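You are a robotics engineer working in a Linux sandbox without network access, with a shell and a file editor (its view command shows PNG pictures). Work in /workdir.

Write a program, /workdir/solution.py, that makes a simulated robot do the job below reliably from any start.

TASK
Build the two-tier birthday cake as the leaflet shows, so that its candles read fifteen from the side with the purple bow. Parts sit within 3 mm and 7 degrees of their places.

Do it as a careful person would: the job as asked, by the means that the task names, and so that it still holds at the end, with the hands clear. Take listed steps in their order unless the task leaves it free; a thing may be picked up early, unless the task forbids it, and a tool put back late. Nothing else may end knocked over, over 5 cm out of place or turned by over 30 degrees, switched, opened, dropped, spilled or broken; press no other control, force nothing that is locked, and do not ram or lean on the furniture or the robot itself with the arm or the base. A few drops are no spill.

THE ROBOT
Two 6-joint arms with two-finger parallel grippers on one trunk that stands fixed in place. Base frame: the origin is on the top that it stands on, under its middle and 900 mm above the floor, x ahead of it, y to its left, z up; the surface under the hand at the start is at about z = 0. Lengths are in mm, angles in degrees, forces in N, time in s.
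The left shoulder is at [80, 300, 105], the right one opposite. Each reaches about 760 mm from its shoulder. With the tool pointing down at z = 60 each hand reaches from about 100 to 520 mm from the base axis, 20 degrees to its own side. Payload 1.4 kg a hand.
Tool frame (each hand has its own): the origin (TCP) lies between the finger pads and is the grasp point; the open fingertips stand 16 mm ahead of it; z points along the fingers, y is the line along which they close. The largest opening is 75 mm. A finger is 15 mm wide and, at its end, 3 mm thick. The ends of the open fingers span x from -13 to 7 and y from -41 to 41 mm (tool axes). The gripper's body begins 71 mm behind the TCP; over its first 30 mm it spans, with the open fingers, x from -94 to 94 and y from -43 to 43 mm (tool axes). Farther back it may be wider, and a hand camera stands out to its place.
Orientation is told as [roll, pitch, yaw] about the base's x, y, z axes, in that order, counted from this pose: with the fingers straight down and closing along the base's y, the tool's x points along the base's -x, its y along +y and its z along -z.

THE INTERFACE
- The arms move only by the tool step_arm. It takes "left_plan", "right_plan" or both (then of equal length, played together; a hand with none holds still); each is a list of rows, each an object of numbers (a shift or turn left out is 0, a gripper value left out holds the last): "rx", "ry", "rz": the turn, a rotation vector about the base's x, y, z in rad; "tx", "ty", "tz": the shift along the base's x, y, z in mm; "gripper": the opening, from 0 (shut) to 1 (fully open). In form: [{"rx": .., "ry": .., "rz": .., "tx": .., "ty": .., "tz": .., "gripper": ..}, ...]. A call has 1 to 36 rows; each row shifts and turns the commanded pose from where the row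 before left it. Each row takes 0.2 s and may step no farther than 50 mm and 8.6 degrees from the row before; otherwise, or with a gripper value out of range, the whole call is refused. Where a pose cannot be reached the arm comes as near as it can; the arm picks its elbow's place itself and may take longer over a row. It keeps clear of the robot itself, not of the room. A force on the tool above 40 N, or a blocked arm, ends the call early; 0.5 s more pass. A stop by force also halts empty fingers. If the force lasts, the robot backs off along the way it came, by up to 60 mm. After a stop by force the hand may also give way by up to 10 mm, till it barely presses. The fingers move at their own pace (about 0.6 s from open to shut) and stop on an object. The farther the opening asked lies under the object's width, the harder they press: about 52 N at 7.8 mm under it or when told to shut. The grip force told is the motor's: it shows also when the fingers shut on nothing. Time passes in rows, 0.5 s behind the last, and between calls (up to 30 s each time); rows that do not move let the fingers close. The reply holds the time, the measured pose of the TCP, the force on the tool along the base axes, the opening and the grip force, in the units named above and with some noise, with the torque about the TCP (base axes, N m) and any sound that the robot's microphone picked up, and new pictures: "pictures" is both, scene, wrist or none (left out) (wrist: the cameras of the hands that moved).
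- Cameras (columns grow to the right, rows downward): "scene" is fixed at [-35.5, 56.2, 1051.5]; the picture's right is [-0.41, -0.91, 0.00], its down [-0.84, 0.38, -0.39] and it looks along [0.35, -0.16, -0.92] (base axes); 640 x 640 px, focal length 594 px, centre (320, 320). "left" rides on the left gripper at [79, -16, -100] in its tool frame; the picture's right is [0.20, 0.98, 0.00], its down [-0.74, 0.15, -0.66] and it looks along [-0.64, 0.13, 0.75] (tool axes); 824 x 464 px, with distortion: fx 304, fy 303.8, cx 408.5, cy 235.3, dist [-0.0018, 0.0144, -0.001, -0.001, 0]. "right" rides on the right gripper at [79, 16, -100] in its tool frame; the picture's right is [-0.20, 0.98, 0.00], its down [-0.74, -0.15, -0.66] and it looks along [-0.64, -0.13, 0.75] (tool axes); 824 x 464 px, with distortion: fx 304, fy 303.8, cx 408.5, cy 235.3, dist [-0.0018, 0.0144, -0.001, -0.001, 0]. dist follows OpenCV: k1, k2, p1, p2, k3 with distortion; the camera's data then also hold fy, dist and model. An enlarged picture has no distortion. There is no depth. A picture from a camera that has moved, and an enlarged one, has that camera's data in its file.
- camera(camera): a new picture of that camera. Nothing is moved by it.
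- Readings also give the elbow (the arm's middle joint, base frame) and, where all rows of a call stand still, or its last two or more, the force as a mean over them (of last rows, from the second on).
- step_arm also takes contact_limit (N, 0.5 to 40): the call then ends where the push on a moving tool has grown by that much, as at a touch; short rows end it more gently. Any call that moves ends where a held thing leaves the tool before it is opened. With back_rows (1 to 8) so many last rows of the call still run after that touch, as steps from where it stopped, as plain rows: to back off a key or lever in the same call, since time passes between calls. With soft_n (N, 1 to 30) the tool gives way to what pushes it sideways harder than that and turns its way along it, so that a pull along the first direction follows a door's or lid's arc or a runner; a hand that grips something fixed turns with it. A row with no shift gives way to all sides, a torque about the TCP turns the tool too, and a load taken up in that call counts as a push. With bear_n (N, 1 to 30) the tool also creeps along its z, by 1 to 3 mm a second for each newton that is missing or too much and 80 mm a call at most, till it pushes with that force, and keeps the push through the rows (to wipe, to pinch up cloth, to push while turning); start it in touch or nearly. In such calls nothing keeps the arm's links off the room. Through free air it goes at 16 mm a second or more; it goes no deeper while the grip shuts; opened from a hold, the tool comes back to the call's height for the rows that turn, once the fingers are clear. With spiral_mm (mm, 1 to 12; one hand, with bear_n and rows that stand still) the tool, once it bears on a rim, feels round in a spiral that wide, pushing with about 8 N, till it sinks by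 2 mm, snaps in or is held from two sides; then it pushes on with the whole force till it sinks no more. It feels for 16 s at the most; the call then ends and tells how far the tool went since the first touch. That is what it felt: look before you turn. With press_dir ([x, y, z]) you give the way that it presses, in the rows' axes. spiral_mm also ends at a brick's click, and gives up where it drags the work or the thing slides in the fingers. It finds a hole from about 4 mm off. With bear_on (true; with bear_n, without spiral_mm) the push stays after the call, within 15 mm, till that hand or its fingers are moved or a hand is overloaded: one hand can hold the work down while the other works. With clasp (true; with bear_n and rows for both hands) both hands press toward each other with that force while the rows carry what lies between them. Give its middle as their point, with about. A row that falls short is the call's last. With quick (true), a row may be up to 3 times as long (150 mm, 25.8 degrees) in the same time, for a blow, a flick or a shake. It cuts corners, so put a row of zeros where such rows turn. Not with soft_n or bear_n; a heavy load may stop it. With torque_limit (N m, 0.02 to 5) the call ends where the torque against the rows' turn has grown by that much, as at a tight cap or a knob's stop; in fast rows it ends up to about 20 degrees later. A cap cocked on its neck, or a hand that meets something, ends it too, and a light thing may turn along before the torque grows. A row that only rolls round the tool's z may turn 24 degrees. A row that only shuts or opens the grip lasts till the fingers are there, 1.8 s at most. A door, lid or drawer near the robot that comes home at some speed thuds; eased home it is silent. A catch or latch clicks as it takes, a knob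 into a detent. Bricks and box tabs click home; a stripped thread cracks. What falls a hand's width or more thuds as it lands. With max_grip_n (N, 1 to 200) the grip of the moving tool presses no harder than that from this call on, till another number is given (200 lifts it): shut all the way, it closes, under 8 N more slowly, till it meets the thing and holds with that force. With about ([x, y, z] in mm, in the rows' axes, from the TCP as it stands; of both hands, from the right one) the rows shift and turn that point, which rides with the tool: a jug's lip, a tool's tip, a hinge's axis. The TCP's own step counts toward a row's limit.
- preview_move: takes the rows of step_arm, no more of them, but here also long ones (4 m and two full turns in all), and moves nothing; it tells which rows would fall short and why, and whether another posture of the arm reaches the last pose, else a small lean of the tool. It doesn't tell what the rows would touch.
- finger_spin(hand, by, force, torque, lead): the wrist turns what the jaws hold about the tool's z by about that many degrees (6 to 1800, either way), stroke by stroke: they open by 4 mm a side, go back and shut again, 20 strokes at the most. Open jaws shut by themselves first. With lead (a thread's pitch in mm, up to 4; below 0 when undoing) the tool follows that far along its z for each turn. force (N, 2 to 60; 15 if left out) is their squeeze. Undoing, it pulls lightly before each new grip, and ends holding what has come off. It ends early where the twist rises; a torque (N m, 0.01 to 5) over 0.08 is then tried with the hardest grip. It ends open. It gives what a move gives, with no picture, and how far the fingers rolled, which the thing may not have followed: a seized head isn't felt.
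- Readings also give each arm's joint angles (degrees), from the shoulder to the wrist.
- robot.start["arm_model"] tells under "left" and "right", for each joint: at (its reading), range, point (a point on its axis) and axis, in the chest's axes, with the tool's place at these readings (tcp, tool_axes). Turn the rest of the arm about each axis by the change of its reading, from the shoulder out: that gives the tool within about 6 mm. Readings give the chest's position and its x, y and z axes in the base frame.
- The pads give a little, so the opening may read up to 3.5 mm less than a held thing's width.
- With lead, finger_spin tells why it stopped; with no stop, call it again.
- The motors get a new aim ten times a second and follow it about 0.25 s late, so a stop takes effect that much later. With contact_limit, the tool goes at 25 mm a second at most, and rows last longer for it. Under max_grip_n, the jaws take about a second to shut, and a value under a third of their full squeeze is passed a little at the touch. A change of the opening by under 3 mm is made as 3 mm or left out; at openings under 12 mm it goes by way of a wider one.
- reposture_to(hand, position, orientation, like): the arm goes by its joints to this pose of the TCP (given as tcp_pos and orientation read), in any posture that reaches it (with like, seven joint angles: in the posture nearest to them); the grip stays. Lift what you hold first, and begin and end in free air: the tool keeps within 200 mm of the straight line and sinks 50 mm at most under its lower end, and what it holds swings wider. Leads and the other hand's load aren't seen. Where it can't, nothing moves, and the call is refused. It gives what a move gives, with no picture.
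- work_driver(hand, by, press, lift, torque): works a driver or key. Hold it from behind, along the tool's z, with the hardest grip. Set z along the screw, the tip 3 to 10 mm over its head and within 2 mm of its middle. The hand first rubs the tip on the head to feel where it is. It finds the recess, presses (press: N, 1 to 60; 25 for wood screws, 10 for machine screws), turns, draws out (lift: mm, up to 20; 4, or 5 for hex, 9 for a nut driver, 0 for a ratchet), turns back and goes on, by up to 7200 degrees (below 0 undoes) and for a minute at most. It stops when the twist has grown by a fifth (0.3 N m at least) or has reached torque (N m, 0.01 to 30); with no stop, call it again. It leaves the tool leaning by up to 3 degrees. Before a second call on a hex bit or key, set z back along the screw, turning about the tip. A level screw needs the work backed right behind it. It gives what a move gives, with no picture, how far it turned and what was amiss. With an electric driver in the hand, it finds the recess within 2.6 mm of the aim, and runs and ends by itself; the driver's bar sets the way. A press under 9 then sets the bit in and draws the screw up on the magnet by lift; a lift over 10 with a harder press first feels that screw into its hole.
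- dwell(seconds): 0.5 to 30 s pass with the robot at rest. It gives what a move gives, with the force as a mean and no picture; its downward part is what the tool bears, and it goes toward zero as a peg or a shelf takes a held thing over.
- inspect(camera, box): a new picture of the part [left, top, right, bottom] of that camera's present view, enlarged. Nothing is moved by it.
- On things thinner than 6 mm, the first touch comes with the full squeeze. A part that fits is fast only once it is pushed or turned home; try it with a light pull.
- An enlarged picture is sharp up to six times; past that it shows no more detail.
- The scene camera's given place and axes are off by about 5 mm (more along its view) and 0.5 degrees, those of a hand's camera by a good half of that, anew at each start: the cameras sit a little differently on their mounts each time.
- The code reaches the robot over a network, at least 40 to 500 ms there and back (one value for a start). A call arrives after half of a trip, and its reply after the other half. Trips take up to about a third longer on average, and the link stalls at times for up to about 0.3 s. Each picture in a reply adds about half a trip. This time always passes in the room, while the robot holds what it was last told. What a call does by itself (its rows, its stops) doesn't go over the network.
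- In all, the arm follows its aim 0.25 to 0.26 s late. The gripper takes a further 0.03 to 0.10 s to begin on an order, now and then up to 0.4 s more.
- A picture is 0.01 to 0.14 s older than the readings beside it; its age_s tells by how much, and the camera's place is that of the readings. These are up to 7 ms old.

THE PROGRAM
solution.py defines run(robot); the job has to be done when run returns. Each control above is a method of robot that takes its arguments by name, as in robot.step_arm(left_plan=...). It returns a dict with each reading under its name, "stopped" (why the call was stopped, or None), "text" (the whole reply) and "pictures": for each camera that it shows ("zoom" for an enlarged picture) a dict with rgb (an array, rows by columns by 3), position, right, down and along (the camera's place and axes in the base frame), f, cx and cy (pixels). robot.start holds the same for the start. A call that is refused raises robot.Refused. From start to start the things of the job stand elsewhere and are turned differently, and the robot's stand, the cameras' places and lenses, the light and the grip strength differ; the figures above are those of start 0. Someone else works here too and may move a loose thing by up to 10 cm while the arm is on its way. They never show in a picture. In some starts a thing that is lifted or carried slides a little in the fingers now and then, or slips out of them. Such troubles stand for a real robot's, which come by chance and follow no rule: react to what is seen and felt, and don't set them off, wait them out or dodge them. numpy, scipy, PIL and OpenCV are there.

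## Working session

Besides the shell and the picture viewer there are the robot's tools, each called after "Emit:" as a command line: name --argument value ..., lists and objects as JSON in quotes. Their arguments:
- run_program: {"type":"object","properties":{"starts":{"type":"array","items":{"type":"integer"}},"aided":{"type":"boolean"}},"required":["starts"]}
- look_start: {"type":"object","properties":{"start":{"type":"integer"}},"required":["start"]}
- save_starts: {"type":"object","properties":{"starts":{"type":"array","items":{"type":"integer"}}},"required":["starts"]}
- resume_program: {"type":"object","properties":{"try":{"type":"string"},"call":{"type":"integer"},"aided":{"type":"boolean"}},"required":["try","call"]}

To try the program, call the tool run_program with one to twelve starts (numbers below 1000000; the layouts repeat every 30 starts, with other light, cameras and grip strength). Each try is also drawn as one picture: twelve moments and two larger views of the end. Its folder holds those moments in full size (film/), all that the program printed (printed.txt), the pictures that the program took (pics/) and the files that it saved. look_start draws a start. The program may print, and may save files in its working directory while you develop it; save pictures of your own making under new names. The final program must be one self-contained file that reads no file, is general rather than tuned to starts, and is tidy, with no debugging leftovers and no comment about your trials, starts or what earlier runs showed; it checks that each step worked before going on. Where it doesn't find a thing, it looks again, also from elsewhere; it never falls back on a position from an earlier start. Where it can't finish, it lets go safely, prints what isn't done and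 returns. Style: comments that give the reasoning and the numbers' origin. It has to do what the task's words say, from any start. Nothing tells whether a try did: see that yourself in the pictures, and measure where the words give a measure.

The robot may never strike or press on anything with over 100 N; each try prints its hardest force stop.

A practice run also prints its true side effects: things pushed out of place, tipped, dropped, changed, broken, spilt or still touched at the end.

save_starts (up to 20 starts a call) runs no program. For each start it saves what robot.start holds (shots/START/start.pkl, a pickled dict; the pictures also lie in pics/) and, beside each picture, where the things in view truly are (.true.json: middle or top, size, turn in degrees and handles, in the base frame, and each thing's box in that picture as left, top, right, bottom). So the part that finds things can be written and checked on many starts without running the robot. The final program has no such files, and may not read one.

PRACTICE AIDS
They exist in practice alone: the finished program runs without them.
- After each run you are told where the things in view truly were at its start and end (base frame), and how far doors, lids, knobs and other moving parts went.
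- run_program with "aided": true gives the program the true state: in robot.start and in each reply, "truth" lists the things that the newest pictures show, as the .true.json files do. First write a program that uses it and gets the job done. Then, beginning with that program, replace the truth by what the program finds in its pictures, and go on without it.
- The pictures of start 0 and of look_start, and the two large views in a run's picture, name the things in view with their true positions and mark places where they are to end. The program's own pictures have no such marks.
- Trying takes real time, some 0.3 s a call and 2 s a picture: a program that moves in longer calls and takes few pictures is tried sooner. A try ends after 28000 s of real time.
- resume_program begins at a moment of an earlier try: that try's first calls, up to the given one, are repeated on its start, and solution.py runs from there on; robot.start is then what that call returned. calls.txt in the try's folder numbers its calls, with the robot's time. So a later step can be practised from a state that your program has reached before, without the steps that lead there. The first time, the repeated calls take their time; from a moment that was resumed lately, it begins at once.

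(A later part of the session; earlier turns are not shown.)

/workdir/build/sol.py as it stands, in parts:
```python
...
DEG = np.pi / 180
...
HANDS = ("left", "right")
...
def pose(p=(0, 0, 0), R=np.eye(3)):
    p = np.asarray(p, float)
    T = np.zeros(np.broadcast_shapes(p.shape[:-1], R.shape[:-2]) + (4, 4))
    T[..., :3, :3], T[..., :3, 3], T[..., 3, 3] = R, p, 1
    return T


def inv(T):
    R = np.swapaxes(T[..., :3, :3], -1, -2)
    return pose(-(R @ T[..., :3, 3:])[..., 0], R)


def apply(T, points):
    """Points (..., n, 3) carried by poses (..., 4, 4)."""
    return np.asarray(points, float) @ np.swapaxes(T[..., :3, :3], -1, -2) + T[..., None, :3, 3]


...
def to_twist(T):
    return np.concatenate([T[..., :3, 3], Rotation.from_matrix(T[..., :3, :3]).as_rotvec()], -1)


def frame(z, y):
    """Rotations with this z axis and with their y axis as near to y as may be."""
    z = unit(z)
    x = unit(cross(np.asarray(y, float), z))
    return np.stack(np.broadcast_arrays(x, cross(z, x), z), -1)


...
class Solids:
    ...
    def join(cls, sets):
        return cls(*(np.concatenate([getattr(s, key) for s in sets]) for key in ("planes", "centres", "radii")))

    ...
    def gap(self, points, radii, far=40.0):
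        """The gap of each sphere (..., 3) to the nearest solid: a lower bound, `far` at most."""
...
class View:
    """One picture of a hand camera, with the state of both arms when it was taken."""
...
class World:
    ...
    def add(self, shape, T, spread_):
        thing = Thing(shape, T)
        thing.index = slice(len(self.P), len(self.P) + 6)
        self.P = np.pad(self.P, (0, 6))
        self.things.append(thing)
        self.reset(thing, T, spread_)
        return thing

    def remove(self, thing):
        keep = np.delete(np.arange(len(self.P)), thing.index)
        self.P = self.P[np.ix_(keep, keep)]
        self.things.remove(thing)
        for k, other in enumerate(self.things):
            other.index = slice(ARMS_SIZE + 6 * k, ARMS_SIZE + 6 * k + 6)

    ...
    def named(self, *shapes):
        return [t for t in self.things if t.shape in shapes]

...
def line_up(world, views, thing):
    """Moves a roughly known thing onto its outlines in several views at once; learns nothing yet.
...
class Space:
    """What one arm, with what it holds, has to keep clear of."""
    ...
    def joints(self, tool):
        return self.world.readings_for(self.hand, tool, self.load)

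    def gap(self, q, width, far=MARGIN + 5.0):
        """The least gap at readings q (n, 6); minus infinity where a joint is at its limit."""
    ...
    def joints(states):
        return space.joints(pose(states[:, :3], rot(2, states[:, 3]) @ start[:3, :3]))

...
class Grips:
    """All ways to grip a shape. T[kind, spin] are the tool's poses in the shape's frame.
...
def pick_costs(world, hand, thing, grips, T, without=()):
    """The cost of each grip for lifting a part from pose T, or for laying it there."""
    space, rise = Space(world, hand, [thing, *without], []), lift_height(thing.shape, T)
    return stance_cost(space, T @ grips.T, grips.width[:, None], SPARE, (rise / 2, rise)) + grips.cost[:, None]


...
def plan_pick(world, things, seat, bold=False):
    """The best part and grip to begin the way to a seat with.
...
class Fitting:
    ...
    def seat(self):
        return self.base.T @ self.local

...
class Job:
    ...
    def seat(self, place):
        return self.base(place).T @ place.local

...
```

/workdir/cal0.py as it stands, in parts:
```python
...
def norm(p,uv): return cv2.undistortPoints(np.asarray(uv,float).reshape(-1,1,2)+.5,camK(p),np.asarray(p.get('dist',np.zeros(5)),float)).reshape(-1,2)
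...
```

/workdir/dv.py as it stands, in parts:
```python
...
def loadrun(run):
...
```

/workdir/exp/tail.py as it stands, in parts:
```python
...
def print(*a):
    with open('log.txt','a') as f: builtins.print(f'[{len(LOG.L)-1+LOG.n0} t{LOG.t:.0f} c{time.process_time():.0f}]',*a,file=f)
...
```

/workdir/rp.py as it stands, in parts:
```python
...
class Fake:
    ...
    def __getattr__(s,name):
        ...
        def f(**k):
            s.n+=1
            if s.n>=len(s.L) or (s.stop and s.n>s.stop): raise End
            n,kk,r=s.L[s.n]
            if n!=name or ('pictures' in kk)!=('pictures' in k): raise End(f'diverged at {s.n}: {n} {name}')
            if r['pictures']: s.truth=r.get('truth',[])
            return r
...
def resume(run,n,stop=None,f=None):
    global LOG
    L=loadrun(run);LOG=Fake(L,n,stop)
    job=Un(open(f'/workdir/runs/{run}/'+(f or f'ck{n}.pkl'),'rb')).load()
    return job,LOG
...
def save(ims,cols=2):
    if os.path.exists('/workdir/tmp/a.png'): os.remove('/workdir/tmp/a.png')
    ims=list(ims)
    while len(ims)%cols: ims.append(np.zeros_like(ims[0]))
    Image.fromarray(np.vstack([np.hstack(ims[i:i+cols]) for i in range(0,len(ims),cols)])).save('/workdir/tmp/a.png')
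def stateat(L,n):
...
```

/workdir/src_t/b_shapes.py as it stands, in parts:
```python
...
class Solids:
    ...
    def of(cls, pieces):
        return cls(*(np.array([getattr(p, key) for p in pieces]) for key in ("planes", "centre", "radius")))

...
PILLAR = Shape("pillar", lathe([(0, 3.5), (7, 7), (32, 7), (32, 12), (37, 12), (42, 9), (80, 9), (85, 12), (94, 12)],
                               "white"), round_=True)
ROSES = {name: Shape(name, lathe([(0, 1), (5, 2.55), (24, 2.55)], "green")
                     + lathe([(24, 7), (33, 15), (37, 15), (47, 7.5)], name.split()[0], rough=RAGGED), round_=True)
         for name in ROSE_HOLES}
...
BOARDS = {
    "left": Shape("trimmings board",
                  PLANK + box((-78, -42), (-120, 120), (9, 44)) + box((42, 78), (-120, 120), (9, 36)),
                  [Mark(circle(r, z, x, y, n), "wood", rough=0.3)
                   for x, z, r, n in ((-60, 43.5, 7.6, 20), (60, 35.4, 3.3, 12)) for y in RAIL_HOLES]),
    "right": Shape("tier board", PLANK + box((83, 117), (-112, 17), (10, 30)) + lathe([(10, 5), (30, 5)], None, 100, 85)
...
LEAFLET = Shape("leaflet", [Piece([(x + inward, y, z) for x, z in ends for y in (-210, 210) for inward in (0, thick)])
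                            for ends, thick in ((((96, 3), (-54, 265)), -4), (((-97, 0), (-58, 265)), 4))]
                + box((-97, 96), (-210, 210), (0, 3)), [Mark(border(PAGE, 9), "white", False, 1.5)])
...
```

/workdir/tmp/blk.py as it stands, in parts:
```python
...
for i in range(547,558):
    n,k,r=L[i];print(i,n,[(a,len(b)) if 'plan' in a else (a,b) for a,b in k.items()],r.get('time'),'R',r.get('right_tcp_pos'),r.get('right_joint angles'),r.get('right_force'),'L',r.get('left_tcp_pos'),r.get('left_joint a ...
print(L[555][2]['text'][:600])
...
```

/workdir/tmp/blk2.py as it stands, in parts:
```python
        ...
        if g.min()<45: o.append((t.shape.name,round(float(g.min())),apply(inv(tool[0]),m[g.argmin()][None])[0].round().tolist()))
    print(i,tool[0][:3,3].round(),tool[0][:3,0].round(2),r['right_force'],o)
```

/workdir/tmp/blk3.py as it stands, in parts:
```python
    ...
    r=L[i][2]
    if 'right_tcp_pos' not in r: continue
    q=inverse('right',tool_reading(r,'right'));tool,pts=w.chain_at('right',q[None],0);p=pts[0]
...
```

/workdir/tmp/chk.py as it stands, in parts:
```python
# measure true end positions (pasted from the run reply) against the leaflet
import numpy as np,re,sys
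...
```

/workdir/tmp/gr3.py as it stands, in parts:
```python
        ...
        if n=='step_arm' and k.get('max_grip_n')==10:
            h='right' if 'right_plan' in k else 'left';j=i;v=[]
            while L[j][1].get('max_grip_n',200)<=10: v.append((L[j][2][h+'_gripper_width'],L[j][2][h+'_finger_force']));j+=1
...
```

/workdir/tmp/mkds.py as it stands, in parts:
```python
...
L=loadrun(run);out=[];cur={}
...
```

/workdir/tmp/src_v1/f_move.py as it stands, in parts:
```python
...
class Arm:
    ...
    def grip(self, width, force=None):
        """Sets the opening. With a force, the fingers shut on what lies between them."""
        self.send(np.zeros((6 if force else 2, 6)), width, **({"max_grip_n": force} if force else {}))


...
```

```bash
cd /workdir; sl(){ grep -v "  see" runs/058_start$1/log.txt | awk -v a=$2 -v b=$3 '{n=substr($1,2)+0; if(n>=a&&n<=b)print}' | grep -v checkpoint | cut -c1-150 | uniq; echo; }; sl 316 600 976 | sed 's/ t[0-9]* c[0-9]*//; s/(0s)//; s/array//' | cut -c1-110 | tr '\n' '|' | fold -w 4000
```

```text
[602] change_side True |[604] gauge p doubt 0.82 |[606] change_side True |[608] gauge p doubt 0.52 |[610] change_side True |[612] gauge p doubt 0.46 |[616] gauge p doubt 0.54 |[618] change_side True |[620] gauge p doubt 0.45 |[623] poke (([ 0.7, -0.5, -2.5]), [-1.2, 1.4, 1.1]) |[630] gauge p doubt 1.20 |[630] let go [-0.5  0.2  3. ] [1.0, -0.8, 2.2]|[636] sits candle 1 True [-0.5 -0.1 -0.6] tilt 1.5 yaw 0.3|[636] plan_pick candle 5 right cost 8.1 w12 z45 lean 40 at None from [ 192. -351.   10.] tilt 2 (3s)|[645] shut (11.4, 21.7) |[648] gauge p |[648] plan_held candle 5 right cost 6.3 w13 z44 lean 38 at None |[652] change_side True |[654] gauge p doubt 0.51 |[656] change_side True |[658] gauge p doubt 0.34 |[662] gauge p doubt 0.41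 |[664] poke (([ 0.1,  1.1, -2.5]), [-2.1, -1.2, 1.5]) |[671] gauge p doubt 0.56 |[673] change_side True |[675] gauge p doubt 0.38 |[684] poke (([ 0.8,  0.8, -2.4]), [-2.6, -0.3, 1.7]) |[691] gauge p doubt 0.62 |[694] change_side True |[696] gauge p doubt 0.36 |[699] poke (([ 1.1,  2.1, -1.2]), [-1.5, -0.8, 0.5]) |[707] gauge p doubt 0.72 |[710] change_side True |[712] gauge p doubt 0.37 |[716] poke (([ 1.1,  1.4, -2.5]), [-1.6, -2.0, 1.6]) |[723] gauge p doubt 0.63 |[726] poke (([ 0.1,  1.1, -2. ]), [-2.6, -0.4, 0.4]) |[733] gauge p doubt 0.63 |[742] poke (([ 0. ,  1.5, -2.3]), [-2.4, -1.8, -0.1]) |[749] gauge p doubt 0.64 |[758] poke (([ 0.9,  2. , -1.6]), [-2.8, -1.4, 0.9]) |[762] SETBACK the candle 5 does not find its way in|[764] the candle 5 does not find its way in|[765] plan_held candle 5 right cost 10.8 w13 z43 lean 39 at None |[769] change_side True |[771] gauge p doubt 0.83 |[774] change_side True |[776] gauge p doubt 0.43 |[780] gauge p doubt 0.45 |[784] poke (([ 0.4,  1.9, -1.7]), [-1.7, -0.5, 1.2]) |[791] gauge p doubt 0.61 |[793] change_side True |[795] gauge p doubt 0.49 |[804] poke (([ 0.3,  1.8, -1.7]), [-2.8, -1.2, 1.0]) |[811] gauge p doubt 0.76 |[814] change_side True |[816] gauge p doubt 0.48 |[818] poke (([ 0.1,  1.3, -1.3]), [-1.6, -0.4, 2.2]) |[825] gauge p doubt 0.76 |[827] change_side True |[829] gauge p doubt 0.47 |[838] poke (([ 1. ,  2.8, -1.4]), [-1.7, -0.6, 1.1]) |[846] gauge p doubt 0.58 |[854] poke (([ 0.1,  1.6, -2.5]), [-1.2, 0.2, -1.5]) |[861] gauge p doubt 0.60 |[870] poke (([ 1. ,  2.2, -1.9]), [-2.5, -0.7, 1.7]) |[878] gauge p doubt 0.59 |[880] poke (([ 0.9,  2.3, -2.1]), [-1.4, -0.8, 0.9]) |[883] SETBACK the candle 5 does not find its way in|[885] the candle 5 does not find its way in|[886] plan_held candle 5 left cost 12.5 w10 z10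 lean 80 at [217.  83. 135.] (3s)|[895] gauge p |[898] gauge p |[901] shut (9.4, 28.8) |[906] gauge p |[906] plan_held candle 5 right cost 6.3 w12 z45 lean 70 at [352. 212. 133.] |[913] gauge p |[916] gauge p |[920] shut (11.5, 22.7) |[925] gauge p |[925] plan_held candle 5 right cost 1.6 w14 z47 lean 70 at None |[929] change_side True |[931] gauge p doubt 0.61 |[933] change_side True |[935] gauge p doubt 0.49 |[939] gauge p doubt 0.55 |[941] change_side True |[943] gauge p doubt 0.42 |[947] poke (([ 0.9,  0.7, -4.9]), [-2.1, -0.7, -0.9]) |[952] gauge p doubt 0.64 |[952] let go [-0.6  0.5  2.4] [1.6, 1.6, 2.6]|[958] sits candle 5 True [-0.6 -0.2  0.7] tilt 0.2 yaw 0.3|[974] sits yellow rose True [ 0.4  1.3 -0.8] tilt 1.0 |[974] sits yellow rose True [ 0.4  1.  -1.3] tilt 1.1 |[974] sits red rose True [ 0.3  0.9 -1.2] tilt 0.7 |[974] sits red rose True [ 0.6  1.5 -1.4] tilt 0.6 |[974] sits small cake True [-0.7 -0.  -0.2] tilt 0.3 yaw -0.4|[974] sits crown True [-0.1 -0.6  1.5] tilt 0.3 |[974] sits candle 1 True [-1.6  1.   0.5] tilt 0.4 yaw 1.1|[974] sits candle 5 True [-0.6  0.2  0.8] tilt 0.6 yaw 1.1|[976] The cake is built.||
```

```bash
cd /workdir; sl(){ cat runs/058_start$1/log.txt | awk -v a=$2 -v b=$3 '{n=substr($1,2)+0; if(n>=a&&n<=b)print}' | grep -v checkpoint | cut -c1-150 | uniq; echo; }; sl 309 738 882 | sed 's/ t[0-9]* c[0-9]*//; s/(0s)//; s/array//' | cut -c1-130 | grep -v "see.*\(rose\|pillar\)" | head -70; cat cm.py | head -20
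```

```text
[738]   see r small cake  0.95 n87/222 s1.1 [0.  0.1 0.2 0.  0.  0. ] 
[738]   see r candle 1  0.93 n75/89 s0.3 [-0.1  0.1 -0.5  0.1  0.  -0.4] 
[739]   see l small cake  0.92 n69/162 s1.4 [-0.2 -0.5 -0.  -0.  -0.   0.1] 
[739]   see l candle 1  0.81 n97/110 s0.4 [ 0.2  0.2  0.2 -0.1  0.   0.2] 
[739] sits candle 1 True [ 0.1  0.3 -0.3] tilt 0.1 yaw -0.2
[744]   see l small cake  0.86 n80/200 s2.5 [ 2.2  0.5  0.2  0.3  2.5 -0.3] 
[744]   see l crown  0.96 n65/79 s1.3 [ 1.1 -0.   1.   0.9 -0.2 -0. ] 
[744]   see l candle 1  0.97 n110/110 s0.7 [-0.6 -0.1 -0.1  0.2  0.7 -0.4] 
[744]   see l candle 5  0.96 n166/166 s0.5 [-0.1  0.   0.2 -0.4 -0.4  0.6] 
[748]   see l small cake  0.85 n109/188 s3.5 [-0.7 -1.5 -0.6  0.7 -1.  -0.1] 
[748]   see l crown  0.98 n71/71 s0.7 [-0.3 -0.2 -0.2 -0.   0.2  0. ] 
[748]   see l candle 1  0.85 n83/83 s1.7 [ 0.8  0.2  0.7  0.1 -0.4 -0.1] 
[748]   see l candle 5  0.98 n68/112 s1.1 [ 0.  -0.  -0.   0.   0.6  1. ] 
[753]   see r small cake  0.85 n117/197 s2.6 [-1.   1.   0.2 -0.3 -0.1 -0.3] 
[753]   see r crown  0.94 n72/80 s3.2 [-0.8  0.3 -0.8 -0.   0.1 -0. ] 
[753]   see r candle 1  0.97 n40/94 s1.9 [ 0.  -0.  -0.5 -0.1 -0.1 -0.1] 
[753]   see r candle 5  0.97 n168/168 s1.2 [ 0.3 -0.   0.1 -0.1 -0.1 -0.1] 
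[756]   see r small cake  0.68 n126/191 s2.4 [ 0.2  0.6  0.2 -0.3  0.2 -0.2] 
[756]   see r crown  0.96 n65/80 s2.8 [-0.8  0.1 -0.   0.1 -0.2 -0.1] 
[756]   see r candle 1  1.00 n28/93 s0.2 [ 0. -0. -0. -0.  0. -0.] 
[756]   see r candle 5  0.96 n163/163 s1.0 [-0.1  0.1 -0.1  0.2  0.2 -0.2] 
[756] sits yellow rose True [ 1.   0.6 -1.5] tilt 1.3 
[756] sits yellow rose True [ 0.9  0.7 -0.6] tilt 0.8 
[756] sits red rose True [ 0.5  0.4 -1. ] tilt 0.1 
[756] sits red rose True [ 0.2  1.1 -0.9] tilt 1.7 
[756] sits small cake True [ 3.1  0.3 -0.4] tilt 2.0 yaw -1.2
[756] sits crown False [-3.4  0.9  1. ] tilt 1.6 
[756] SETBACK the crown has not stayed in its place
[756] the crown has not stayed in its place
[772] find_missing [('crown', 0.91, [277, 32, 232], 0)] (4s)
[792] find_missing [('crown', 1.02, [278, 32, 232], 1)] (3s)
[792] seek crown (9s)
[792] sits crown False [-4.5  0.1  0.7] tilt 1.6 
[792] plan_pick crown right cost 6.4 w36 z64 lean 70 at None from [278.  32. 197.] tilt 1 
[797]   see r crown  0.93 n50/78 s1.4 [ 1.2  0.2  0.7  0.  -6.   0. ] 
[800]   see r crown  0.92 n52/77 s1.7 [ 0.8 -0.6  0.9 -0.4  1.5  0. ] 
[806] shut (35.7, 22.1) 
[809]   see r crown right 0.94 n78/78 s0.8 [ 0.3 -0.5 -1.   1.3 -1.1  0. ] 
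[809] gauge g 
[809] plan_held crown right cost 0.8 w38 z65 lean 72 at None 
[813] change_side True 
[814]   see l small cake  0.89 n122/215 s1.7 [ 0.2 -1.3  0.5  0.2 -0.   0.7] 
[815]   see l crown right 0.99 n77/79 s1.6 [-2.5 -2.1  0.6 -1.2  5.3  0.1] 
[815]   see r crown right 0.89 n77/77 s2.2 [ 1.6  1.9 -0.4  0.6 -0.2 -0. ] 
[815] gauge g doubt 0.98 
[817] change_side True 
[818]   see l small cake  0.84 n142/241 s4.3 [-1.8  0.3 -0.  -0.1 -0.4  0.2] 
[819]   see l crown right 0.96 n76/80 s1.5 [ 0.2  0.9 -0.4 -0.2  0.3 -0.1] 
[819]   see r crown right 0.88 n77/77 s1.2 [ 0.6  0.1  0.2 -0.   0.  -0. ] 
[819] gauge g doubt 0.44 
[822]   see l small cake  0.87 n140/241 s2.1 [-0.3 -0.1  0.3 -0.1 -0.2  0.1] 
[823]   see l crown right 0.96 n73/77 s1.0 [-0.5 -0.  -0.3 -0.  -0.2  0. ] 
[823]   see r crown right 0.90 n77/77 s1.2 [ 0.6  0.   0.2  0.1  0.1 -0. ] 
[823] gauge g doubt 0.57 
[825] change_side True 
[826]   see l small cake  0.77 n120/200 s1.5 [ 0.4 -0.2  0.1  0.1  0.   0.1] 
[827]   see l crown right 0.94 n75/78 s1.7 [-0.8  0.2  0.3 -0.1  0.1  0.1] 
[827]   see r crown right 0.94 n77/77 s1.3 [ 0.5 -0.   0.1  0.1 -0.1 -0. ] 
[827] gauge g doubt 0.41 
[831] poke (([ 2.5,  0.6, -4.7]), [-3.0, -1.5, -1.8]) 
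[837]   see l small cake  0.81 n120/201 s2.4 [ 1.2 -1.2  0.   0.2  0.  -0.2] 
[838]   see l crown right 0.94 n74/76 s2.0 [-1.3 -1.8  0.4 -2.2  1.7  0.1] 
[838]   see r crown right 0.96 n77/77 s2.7 [ 1.4  1.   0.   2.  -1.6  0. ] 
[838] gauge g doubt 0.89 
[840] change_side True 
[841]   see l small cake  0.92 n39/243 s5.9 [-1.8  1.5  0.2 -0.1 -0.2 -0.1] 
[842]   see l crown right 0.99 n66/75 s2.4 [-1.2 -1.2  0.2  0.4 -0.3  0.2] 
[842]   see r crown right 0.89 n77/77 s1.3 [ 0.5  0.1 -0.  -0.1 -0.  -0. ] 
[842] gauge g doubt 0.37 
[845] poke (([-0.2,  1.2, -6.4]), [-2.8, -1.0, -2.9]) 
# montage of crops: python3 cm.py RUN from to [cols]
import sys,glob,os,cv2,numpy as np
run,a,b=sys.argv[1],int(sys.argv[2]),int(sys.argv[3]);cols=int(sys.argv[4]) if len(sys.argv)>4 else 6
fs=[f for f in sorted(glob.glob(f'/workdir/runs/{run}/crops/*.jpg')) if a<=int(os.path.basename(f)[:4])<=b]
ims=[]
for f in fs:
    im=cv2.imread(f);n=os.path.basename(f)[:-4].split('_');cv2.putText(im,f'{int(n[0])} {n[2]} {n[3]}',(2,12),0,.42,(0,255,255),1);ims.append(im)
while len(ims)%cols: ims.append(np.zeros_like(ims[0]))
if os.path.exists('/workdir/tmp/a.png'): os.remove('/workdir/tmp/a.png')
cv2.imwrite('/workdir/tmp/a.png',np.vstack([np.hstack(ims[i:i+cols]) for i in range(0,len(ims),cols)]))
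```

```bash
cd /workdir; cat > tmp/c5.py <<'E'
import sys;sys.path.insert(0,'/workdir')
from rp import *
run='058_start316'
job,LOG=resume(run,636);L=LOG.L
for n in range(662,671):
    r=L[n][2]
    if 'right_tcp_pos' in r: print(n,L[n][0],len(L[n][1].get('right_plan',[])),r['right_tcp_pos'],r['right_force'],r['right_torque'],r['right_joint angles'], 'leant' in r['text'])
ims=[]
for n in (661,662,674,675,695,696,711,712):
    for c,p in L[n][2]['pictures'].items():
        P=np.array([224,-82,225.])-p['position'];u=p['cx']+p['f']*(P@p['right'])/(P@p['along']);v=p['cy']+p['f']*(P@p['down'])/(P@p['along'])
        s=1.8;M=np.array([[s,0,200-s*u],[0,s,170-s*v]]);im=cv2.warpAffine(np.ascontiguousarray(p['rgb']),M,(400,340),flags=cv2.INTER_CUBIC);cv2.putText(im,f'{n}{c[0]}',(2,14),0,.5,(255,255,0),1)
        if c=='left' or n==662: ims.append(im)
save(ims,3)
E
python3 tmp/c5.py; grep -v "  see" runs/058_start304/log.txt | awk '{n=substr($1,2)+0; if(n>=655&&n<=812)print}' | sed 's/ t[0-9]* c[0-9]*//; s/(0s)//; s/array//' | grep -v "checkp\|rose\|gauge\|change_s" | cut -c1-130
```

```text
662 step_arm 1 [222.1, -80.4, 243.3] [-0.8, 2.4, 1.5] [0.0, -0.02, -0.04] [25.8, -20.1, 0.0, 108.5, 75.1, 55.8, 112.0] False
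663 step_arm 2 [219.5, -81.0, 241.8] [1.7, 1.2, 2.3] [-0.04, -0.02, -0.05] [25.7, -20.4, 0.0, 109.3, 75.1, 55.3, 111.3] False
664 step_arm 2 [222.7, -78.7, 234.9] [-2.1, -1.2, 1.5] [-0.09, -0.02, -0.06] [25.4, -18.4, 0.0, 109.4, 75.3, 54.5, 110.8] False
665 step_arm 2 [223.2, -77.7, 234.8] [-3.0, -1.7, 1.5] [-0.15, -0.03, -0.04] [25.2, -17.9, 0.0, 109.3, 75.3, 53.7, 110.5] False
667 step_arm 2 [223.7, -77.4, 241.8] [-1.6, 0.1, -1.8] [0.02, -0.01, -0.08] [25.1, -17.3, 0.0, 107.4, 76.9, 53.6, 110.2] False
669 step_arm 3 [220.9, -79.9, 244.2] [2.8, -0.8, 2.7] [0.01, 0.02, 0.07] [26.0, -20.3, 0.0, 108.5, 75.2, 55.6, 112.0] False
670 step_arm 0 [221.2, -79.8, 244.0] [3.7, -0.3, 2.8] [0.03, 0.08, 0.03] [26.0, -20.3, 0.0, 108.6, 75.1, 55.7, 112.1] False
[657] sits candle 5 True [-0.3 -0.6 -0.2] tilt 0.8 yaw -0.5
[657] sits candle 5 True [-0.3 -0.6 -0.2] tilt 0.8 yaw -0.5
[657] sits candle 5 True [-0.3 -0.6 -0.2] tilt 0.8 yaw -0.5
[657] plan_pick candle 1 left cost 2.3 w12 z46 lean 60 at None from [ 169. -366.   11.] tilt 1 (1s)
[669] SETBACK the left arm stopped: out of reach
[672] the left arm stopped: out of reach
[672] plan_pick candle 1 left cost 9.5 w12 z59 lean 70 at None from [ 169. -367.   10.] tilt 1 (2s)
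[682] SETBACK the left arm stopped: out of reach
[685] the left arm stopped: out of reach
[685] plan_pick candle 1 right cost 9.9 w12 z67 lean 10 at None from [ 169. -367.   10.] tilt 1 
[700] shut (11.5, 21.7) 
[703] plan_held candle 1 left cost 9.3 w12 z28 lean 90 at [ 430. -170.  260.] 
[715] shut (11.5, 23.1) 
[720] plan_held candle 1 left cost 2.5 w14 z26 lean 90 at None 
[749] poke (([ 0.6, -0.9, -3.4]), [-2.0, 0.6, 1.9]) 
[756] let go [-1.2  0.4  5.7] [0.5, -1.5, 1.5]
[762] sits candle 1 True [-1.   1.   0.5] tilt 0.3 yaw 1.7
[762] sits candle 1 True [-1.   1.   0.5] tilt 0.3 yaw 1.7
[762] sits candle 1 True [-1.   1.   0.5] tilt 0.3 yaw 1.7
[778] sits small cake True [ 0.5  0.2 -0.9] tilt 1.4 yaw 2.3
[778] sits crown True [-0.6 -2.6  1.3] tilt 1.1 
[778] sits candle 1 True [-0.6 -2.7 -0.3] tilt 1.8 yaw -0.8
[778] sits candle 5 False [-0.  -3.6  0.7] tilt 1.4 yaw -1.0
[778] SETBACK the candle 5 has not stayed in its place
[778] the candle 5 has not stayed in its place
[794] find_missing [('candle 5', 0.96, [245, -140, 210], 1)] (2s)
[794] seek candle 5 (2s)
[794] sits candle 5 True [ 0.1 -2.8  0.7] tilt 1.7 yaw 0.3
[810] sits small cake True [ 1.7 -2.2 -0.6] tilt 1.5 yaw 1.2
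[810] sits crown True [-3.1 -0.1  0.9] tilt 1.5 
[810] sits candle 1 True [-2.2  0.1  0.3] tilt 1.3 yaw -0.1
[810] sits candle 5 True [-2.4 -0.7  0.4] tilt 1.5 yaw 0.1
[812] The cake is built.
```

View /workdir/tmp/a.png

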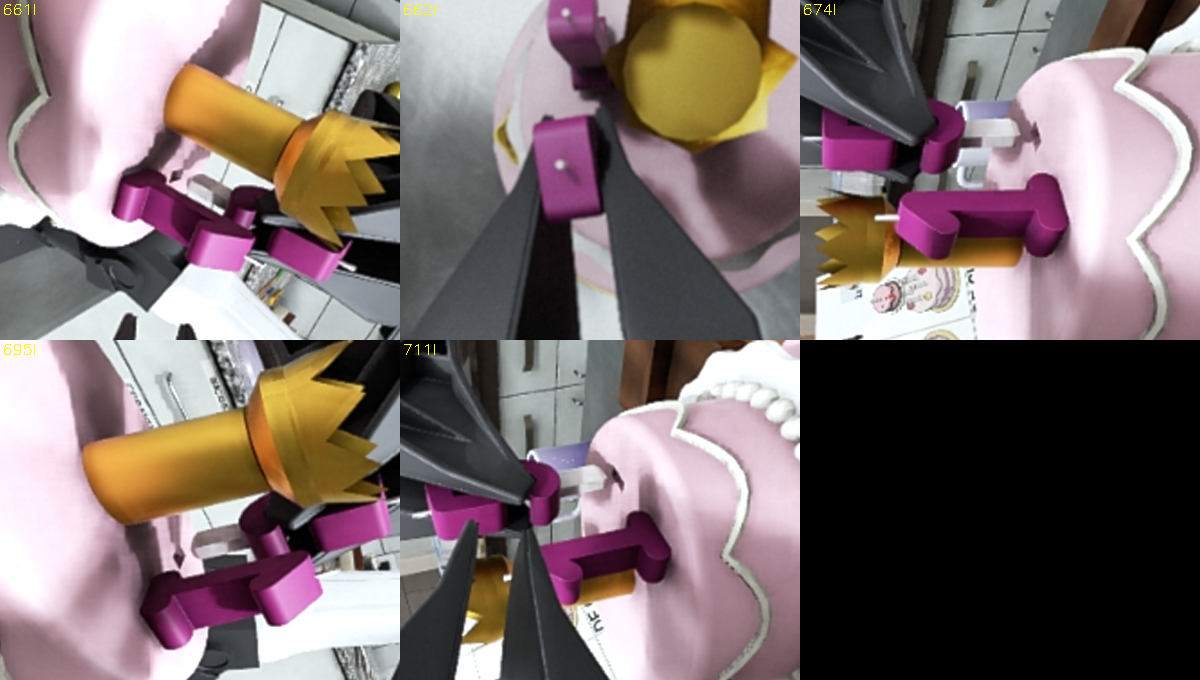

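```bash
cd /workdir; grep -n "LEAFLET" src/*.py | cut -c1-200; sed -n '/^LEAFLET/,/^[A-Z]/p' src/b_shapes.py; for s in 301 323; do grep -v "  see" runs/058_start$s/log.txt | grep "find_missing\|seek\|SETB\|plan_pick" | sed 's/ c[0-9]*\]/]/; s/(0s)//' | tail -22| cut -c1-170; echo; done
cat > tmp/tent.py <<'E'
import sys;sys.path.insert(0,'/workdir')
from rp import *
ims=[]
for run,P0 in (('058_start301',(520,175,14.)),('058_start323',(528,66,15.))):
    L=loadrun(run);c_=[]
    for n,(_,k,r) in enumerate(L):
        for c,p in r['pictures'].items():
            if c=='scene':continue
            P=np.array(P0)-p['position'];z=P@p['along'];u=p['cx']+p['f']*(P@p['right'])/z;v=p['cy']+p['f']*(P@p['down'])/z
            if z>0 and 60<u<760 and 40<v<300 and P[1]<-60: c_.append((np.linalg.norm(P),n,c,u,v,p))
    c_.sort(key=lambda x:x[0]);last=[]
    for d,n,c,u,v,p in c_:
        if len(last)<3 and all(np.linalg.norm(np.array(p['position'])-q)>90 for q in last):
            last.append(np.array(p['position']));s=d/140;M=np.array([[s,0,210-s*u],[0,s,180-s*v]]);im=cv2.warpAffine(np.ascontiguousarray(p['rgb']),M,(420,360),flags=cv2.INTER_CUBIC);cv2.putText(im,f'{n}{c[0]} {np.round(p["position"])}',(2,14),0,.5,(255,255,0),1);ims.append(im)
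save(ims,3)
E
python3 tmp/tent.py
```

```text
src/b_shapes.py:211:LEAFLET = Shape("leaflet", [Piece([(x + inward, y, z) for x, z in ends for y in (-210, 210) for inward in (0, thick)])
src/d_find.py:150:    searches.append((LEAFLET, "white", border(PAGE, 60), np.arange(400, 700, 20), np.arange(-450, 250, 20)))
src/g_look.py:191:        for leaflet in self.world.named(LEAFLET):
LEAFLET = Shape("leaflet", [Piece([(x + inward, y, z) for x, z in ends for y in (-210, 210) for inward in (0, thick)])
                            for ends, thick in ((((96, 3), (-54, 265)), -4), (((-97, 0), (-58, 265)), 4))]
                + box((-97, 96), (-210, 210), (0, 3)), [Mark(border(PAGE, 9), "white", False, 1.5)])
BOTTLE = Shape("bottle", lathe([(0, 33), (165, 33), (212, 15)]), round_=True)
[443 t768] find_missing [('yellow rose', 1.04, [436, 268, 32], 137)] (2s)
[443 t768] seek yellow rose (2s)
[443 t768] plan_pick yellow rose left cost 8.9 w5 z8 lean 140 at None from [420. 266.  50.] tilt 137 
[534 t933] seek everywhere
[543 t956] find_missing [] 
[629 t1159] find_missing [] (2s)
[629 t1159] seek everywhere
[646 t1200] find_missing [] 
[743 t1440] find_missing [] (3s)
[743 t1440] seek everywhere
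[756 t1467] find_missing [] 
[847 t1687] find_missing [('red rose', 0.67, [516, 184, 6], 8)] (4s)
[847 t1687] plan_pick red rose left cost inf w30 z33 lean 170 at None from [513. 186. -18.] tilt 8 
[847 t1687] plan_pick red rose left cost inf w30 z33 lean 170 at None from [513. 186. -18.] tilt 8 (1s)
[847 t1687] SETBACK no grip suits the red rose
[864 t1738] find_missing [] 
[880 t1782] find_missing [] (1s)
[880 t1782] seek everywhere
[885 t1797] find_missing [] 
[983 t2026] find_missing [] (3s)
[983 t2026] seek red rose (10s)
    return self.eyes.seek_everywhere()

[72 t181] plan_pick pillar left cost 0.7 w24 z90 lean 30 at None from [534. 351.  10.] tilt 1 (1s)
[119 t266] plan_pick pillar left cost 0.7 w24 z90 lean 30 at None from [430. 171.   9.] tilt 0 
[184 t334] plan_pick pillar left cost 0.7 w24 z90 lean 30 at None from [394. 297.  10.] tilt 0 
[229 t385] plan_pick pillar left cost inf w24 z79 lean 160 at None from [ 615. -451.   -1.] tilt 12 
[229 t385] plan_pick pillar left cost inf w24 z79 lean 160 at None from [ 615. -451.   -1.] tilt 12 
[229 t385] SETBACK no grip suits the pillar
[248 t428] find_missing [] (1s)
[252 t440] find_missing [] (3s)
[252 t440] seek everywhere
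[259 t459] find_missing [] 
[358 t691] find_missing [('red rose', 0.76, [610, 336, 6], 45)] (14s)
[358 t691] seek pillar (23s)
[358 t691] seek everywhere
[365 t723] find_missing [] 
[457 t935] find_missing [] (13s)
[457 t935] seek everywhere
[470 t977] find_missing [] 
[572 t1216] find_missing [] (9s)
[572 t1216] seek everywhere
[588 t1265] find_missing [] 
[679 t1470] find_missing [] (13s)
    return self.eyes.seek_everywhere()
```

View /workdir/tmp/a.png

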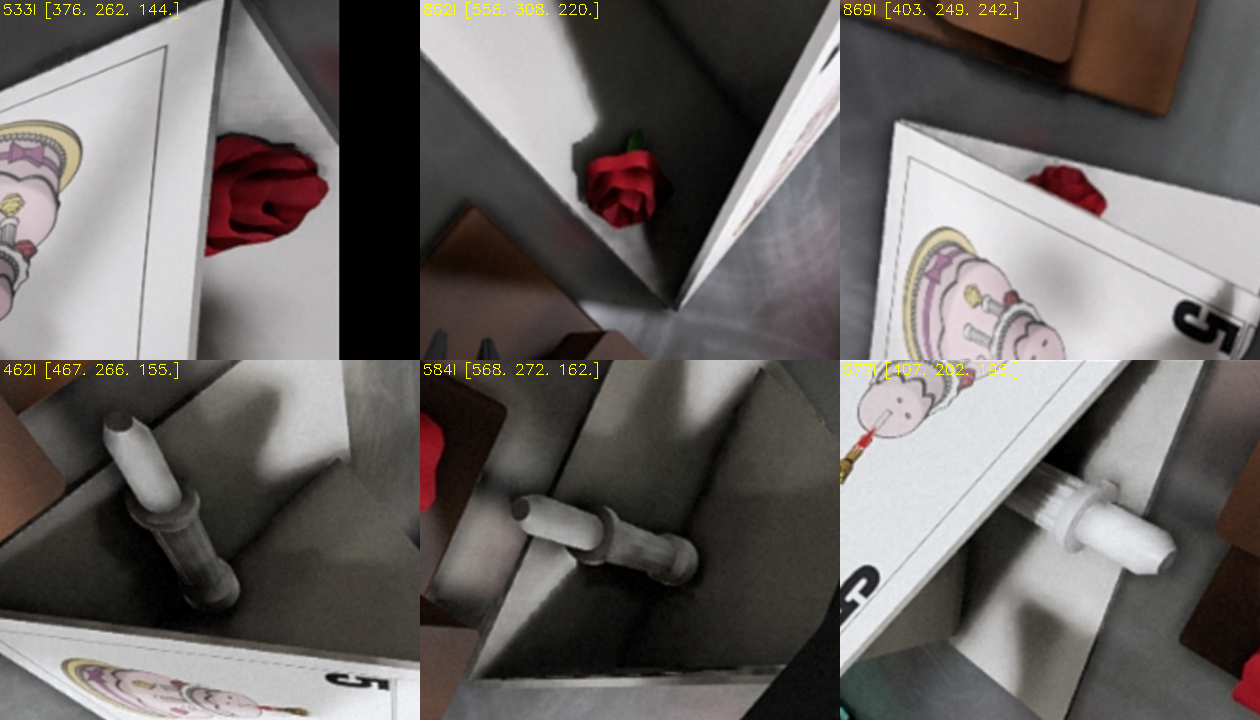

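```bash
cd /workdir; cat > tmp/tent2.py <<'E'
import sys;sys.path.insert(0,'/workdir')
from rp import *
import glob,pickle
for run,P0,shape,ds,n0,n1,ck in (('058_start301',(520,175,14.),sol.ROSES['red rose'],[(-.36,.93,.25),(0,1,.25),(.36,.93,.25)],848,864,847),('058_start323',(528,66,15.),PILLAR,[(0.03,-1,0.0)],458,470,457)):
    print(sorted(int(f.split('ck')[-1][:-4]) for f in glob.glob(f'runs/{run}/ck*.pkl')))
    job,LOG=resume(run,ck);w=job.world;L=LOG.L
    for t in w.things:
        if t.shape in (LEAFLET,*BOARDS.values()): print(t.shape.name,t.T[:3,3].round(),(sol.to_twist(t.T)[3:]/DEG).round(1))
    for t in w.named(shape):
        if t not in [p.thing for p in job.places]: w.remove(t)
    views=[]
    for n in range(n0,n1+1):
        for c,p in L[n][2]['pictures'].items(): views.append(sol.View(c,p,stateat(L,n)))
    for d in ds:
        d=np.array(d)/np.linalg.norm(d);T=pose(P0,frame(d,(0,0,1.)))@inv(shape.middle)
        t=w.add(shape,T,(3,3,3,10,10,10));share,fits=sol.line_up(w,views,t)
        print(shape.name,'share %.2f'%share,(t.T@shape.middle)[:3,3].round(),t.T[:3,2].round(2),[{str(c):round(float(x),2) for c,x in l.found.items()} for _,l in fits])
        if share<.6: t.T=T
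        place=[p for p in job.places if p.shape is shape and not p.thing][0]
        for bold in (False,True):
            p=sol.plan_pick(w,[t],job.seat(place),bold)
            print(' bold',bold,p.hand,p.cost,p.width,p.grip[2,3].round(),(t.T@p.grip)[:3,:3].T.round(2).tolist())
        G=sol.Grips.of(shape,True)
        for h in HANDS: print('  pick',h,sol.pick_costs(w,h,t,G,t.T).min(), 'no leaflet',sol.pick_costs(w,h,t,G,t.T,w.named(LEAFLET)).min())
        w.remove(t)
E
python3 tmp/tent2.py; sed -n '188,249p' src/b_shapes.py | grep -n -i "board\|rail" | cut -c1-170
```

```text
[67, 105, 145, 211, 277, 322, 424, 443, 534, 629, 743, 847, 983]
trimmings board [418. 355.  -0.] [  -0.1    0.  -179.8]
tier board [ 274. -276.   -0.] [   0.1   -0.  -175.7]
leaflet [559. -13.   0.] [  -0.    -0.1 -179.9]
red rose share 0.57 [523. 172.  12.] [-0.36  0.89  0.27] [{'green': 0.41, 'red': 0.82}, {'red': 0.81}]
 bold False left inf 30.0 33.0 [[-0.86, -0.51, -0.04], [0.09, -0.23, 0.97], [-0.51, 0.83, 0.24]]
 bold True left inf 30.0 33.0 [[-0.86, -0.51, -0.04], [0.09, -0.23, 0.97], [-0.51, 0.83, 0.24]]
  pick left inf no leaflet 0.6948105522604788
  pick right inf no leaflet 7.092971562529497
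red rose share 0.50 [523. 172.  12.] [-0.34  0.92  0.2 ] [{'green': 0.36, 'red': 0.78}, {'red': 0.76}]
 bold False left inf 30.0 33.0 [[-0.98, -0.17, -0.04], [0.0, -0.24, 0.97], [-0.17, 0.96, 0.24]]
 bold True left inf 30.0 33.0 [[-0.98, -0.17, -0.04], [0.0, -0.24, 0.97], [-0.17, 0.96, 0.24]]
  pick left inf no leaflet 0.6952652963803726
  pick right inf no leaflet 4.284702985893864
red rose share 0.43 [517. 170.  14.] [0.46 0.87 0.19] [{'green': 0.06, 'red': 0.6}, {'red': 0.8}]
 bold False left inf 30.0 33.0 [[-0.98, 0.2, -0.04], [-0.09, -0.23, 0.97], [0.18, 0.95, 0.24]]
 bold True left inf 30.0 33.0 [[-0.98, 0.2, -0.04], [-0.09, -0.23, 0.97], [0.18, 0.95, 0.24]]
  pick left inf no leaflet 0.6470877502934157
  pick right inf no leaflet 5.71933899822448
[72, 119, 184, 229, 358, 457, 572, 679]
trimmings board [418. 256.   0.] [  -0.1   -0.  -179.8]
tier board [ 277. -346.    0.] [   0.1    0.1 -176.7]
leaflet [ 550. -117.    0.] [  -0.1   -0.1 -179.5]
pillar share 0.44 [527.  68.  16.] [-0.02 -1.   -0.  ] [{'white': 0.66}]
 bold False left inf 24.0 79.0 [[0.93, 0.37, 0.0], [0.0, 0.0, 1.0], [0.37, -0.93, 0.0]]
 bold True left inf 24.0 79.0 [[0.93, 0.37, 0.0], [0.0, 0.0, 1.0], [0.37, -0.93, 0.0]]
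  pick left inf no leaflet 2.356936208702928
  pick right inf no leaflet 2.5353108575056984
14:RAIL_HOLES = (-93, -31, 31, 93)
15:BOARDS = {
16:    "left": Shape("trimmings board",
19:                   for x, z, r, n in ((-60, 43.5, 7.6, 20), (60, 35.4, 3.3, 12)) for y in RAIL_HOLES]),
20:    "right": Shape("tier board", PLANK + box((83, 117), (-112, 17), (10, 30)) + lathe([(10, 5), (30, 5)], None, 100, 85)
```

```bash
cd /workdir; cat > tmp/tent3.py <<'E'
import sys;sys.path.insert(0,'/workdir')
from rp import *
from scipy.spatial.transform import Rotation
import time
for run,P0,shape,d,ck,stations in (('058_start301',(521,174,14.),sol.ROSES['red rose'],(-.36,.89,.27),847,[(35,30)]),('058_start323',(528,66,15.),PILLAR,(-0.02,-1,0.0),457,[(16,14),(9,14)])):
    job,LOG=resume(run,ck);w=job.world
    for t in w.named(shape):
        if t not in [p.thing for p in job.places]: w.remove(t)
    d=np.array(d)/np.linalg.norm(d);T=pose(P0,frame(d,(0,0,1.)))@inv(shape.middle)
    t=w.add(shape,T,(3,3,3,10,10,10))
    R=Rotation.random(60000,random_state=1).as_matrix();R=R[R[:,2,2]<0]
    for z,width in stations:
      for back in (10,13):
        for h in HANDS:
          for spare in (14,9):
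            c=apply(T,np.array([[0,0,z]]))[0]
            tools=pose(np.tile(c,(len(R),1)),R)@pose((1.5,0,-back))
            space=sol.Space(w,h,[t],[]);alive=np.arange(len(tools));gap=np.full(len(tools),12.)
            for b in (0,17,35):
                g=space.gap(space.joints(tools[alive]@pose((0,0,-b))),width+spare,12);gap[alive]=np.minimum(gap[alive],g);alive=alive[gap[alive]>-3]
            skew=np.arcsin(np.abs(tools[alive][:,:3,1]@d))/DEG
            o=[]
            for lo,hi in ((0,15),(15,30),(30,45),(45,60),(60,75),(75,90)):
                m=(skew>=lo)&(skew<hi)
                if m.any():
                    k=alive[m][gap[alive[m]].argmax()];o.append(f"{lo}:{gap[k]:.1f}")
            if o:
                k=alive[gap[alive].argmax()];print(shape.name,'z',z,'back',back,h,'spare',spare,' '.join(o),'best x,y,z',tools[k][:3,:3].T.round(2).tolist())
E
time python3 tmp/tent3.py
```

```text
red rose z 35 back 10 left spare 9 15:-2.1 30:-1.7 best x,y,z [[-0.99, -0.09, 0.13], [-0.15, 0.73, -0.67], [-0.03, -0.68, -0.73]]
red rose z 35 back 13 left spare 14 15:-1.7 30:-1.1 best x,y,z [[-0.99, -0.09, 0.13], [-0.15, 0.73, -0.67], [-0.03, -0.68, -0.73]]
red rose z 35 back 13 left spare 9 0:-2.3 15:-0.8 30:-0.6 best x,y,z [[-0.99, -0.09, 0.13], [-0.15, 0.73, -0.67], [-0.03, -0.68, -0.73]]
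pillar z 16 back 10 left spare 14 0:-1.0 15:-1.8 30:0.2 45:0.9 best x,y,z [[-0.84, -0.51, 0.15], [-0.53, 0.75, -0.41], [0.1, -0.42, -0.9]]
pillar z 16 back 10 left spare 9 0:-0.3 15:-1.2 30:1.4 45:1.6 best x,y,z [[-0.98, -0.12, -0.13], [-0.03, 0.84, -0.54], [0.18, -0.53, -0.83]]
pillar z 16 back 13 left spare 14 0:-0.3 15:0.1 30:2.0 45:1.9 60:-2.9 best x,y,z [[-0.64, -0.74, 0.18], [-0.76, 0.58, -0.29], [0.11, -0.33, -0.94]]
pillar z 16 back 13 left spare 9 0:0.7 15:-1.0 30:3.1 45:2.7 60:-2.1 best x,y,z [[-0.59, -0.79, 0.17], [-0.81, 0.55, -0.23], [0.09, -0.27, -0.96]]
pillar z 9 back 10 left spare 14 0:-1.7 15:0.6 30:0.8 45:0.9 60:1.5 best x,y,z [[-0.98, -0.15, -0.13], [-0.07, 0.88, -0.48], [0.19, -0.46, -0.87]]
pillar z 9 back 10 left spare 9 0:-0.3 15:0.6 30:1.7 45:2.5 60:1.7 best x,y,z [[-0.99, -0.12, -0.09], [-0.06, 0.87, -0.49], [0.13, -0.48, -0.86]]
pillar z 9 back 13 left spare 14 0:-2.5 15:2.4 30:1.7 45:2.5 60:3.0 best x,y,z [[-0.98, -0.15, -0.13], [-0.07, 0.88, -0.48], [0.19, -0.46, -0.87]]
pillar z 9 back 13 left spare 9 0:-0.1 15:2.4 30:3.7 45:4.3 60:3.1 best x,y,z [[-0.99, -0.12, -0.09], [-0.06, 0.87, -0.49], [0.13, -0.48, -0.86]]
real	0m21.705s
user	0m19.437s
sys	0m2.231s
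```

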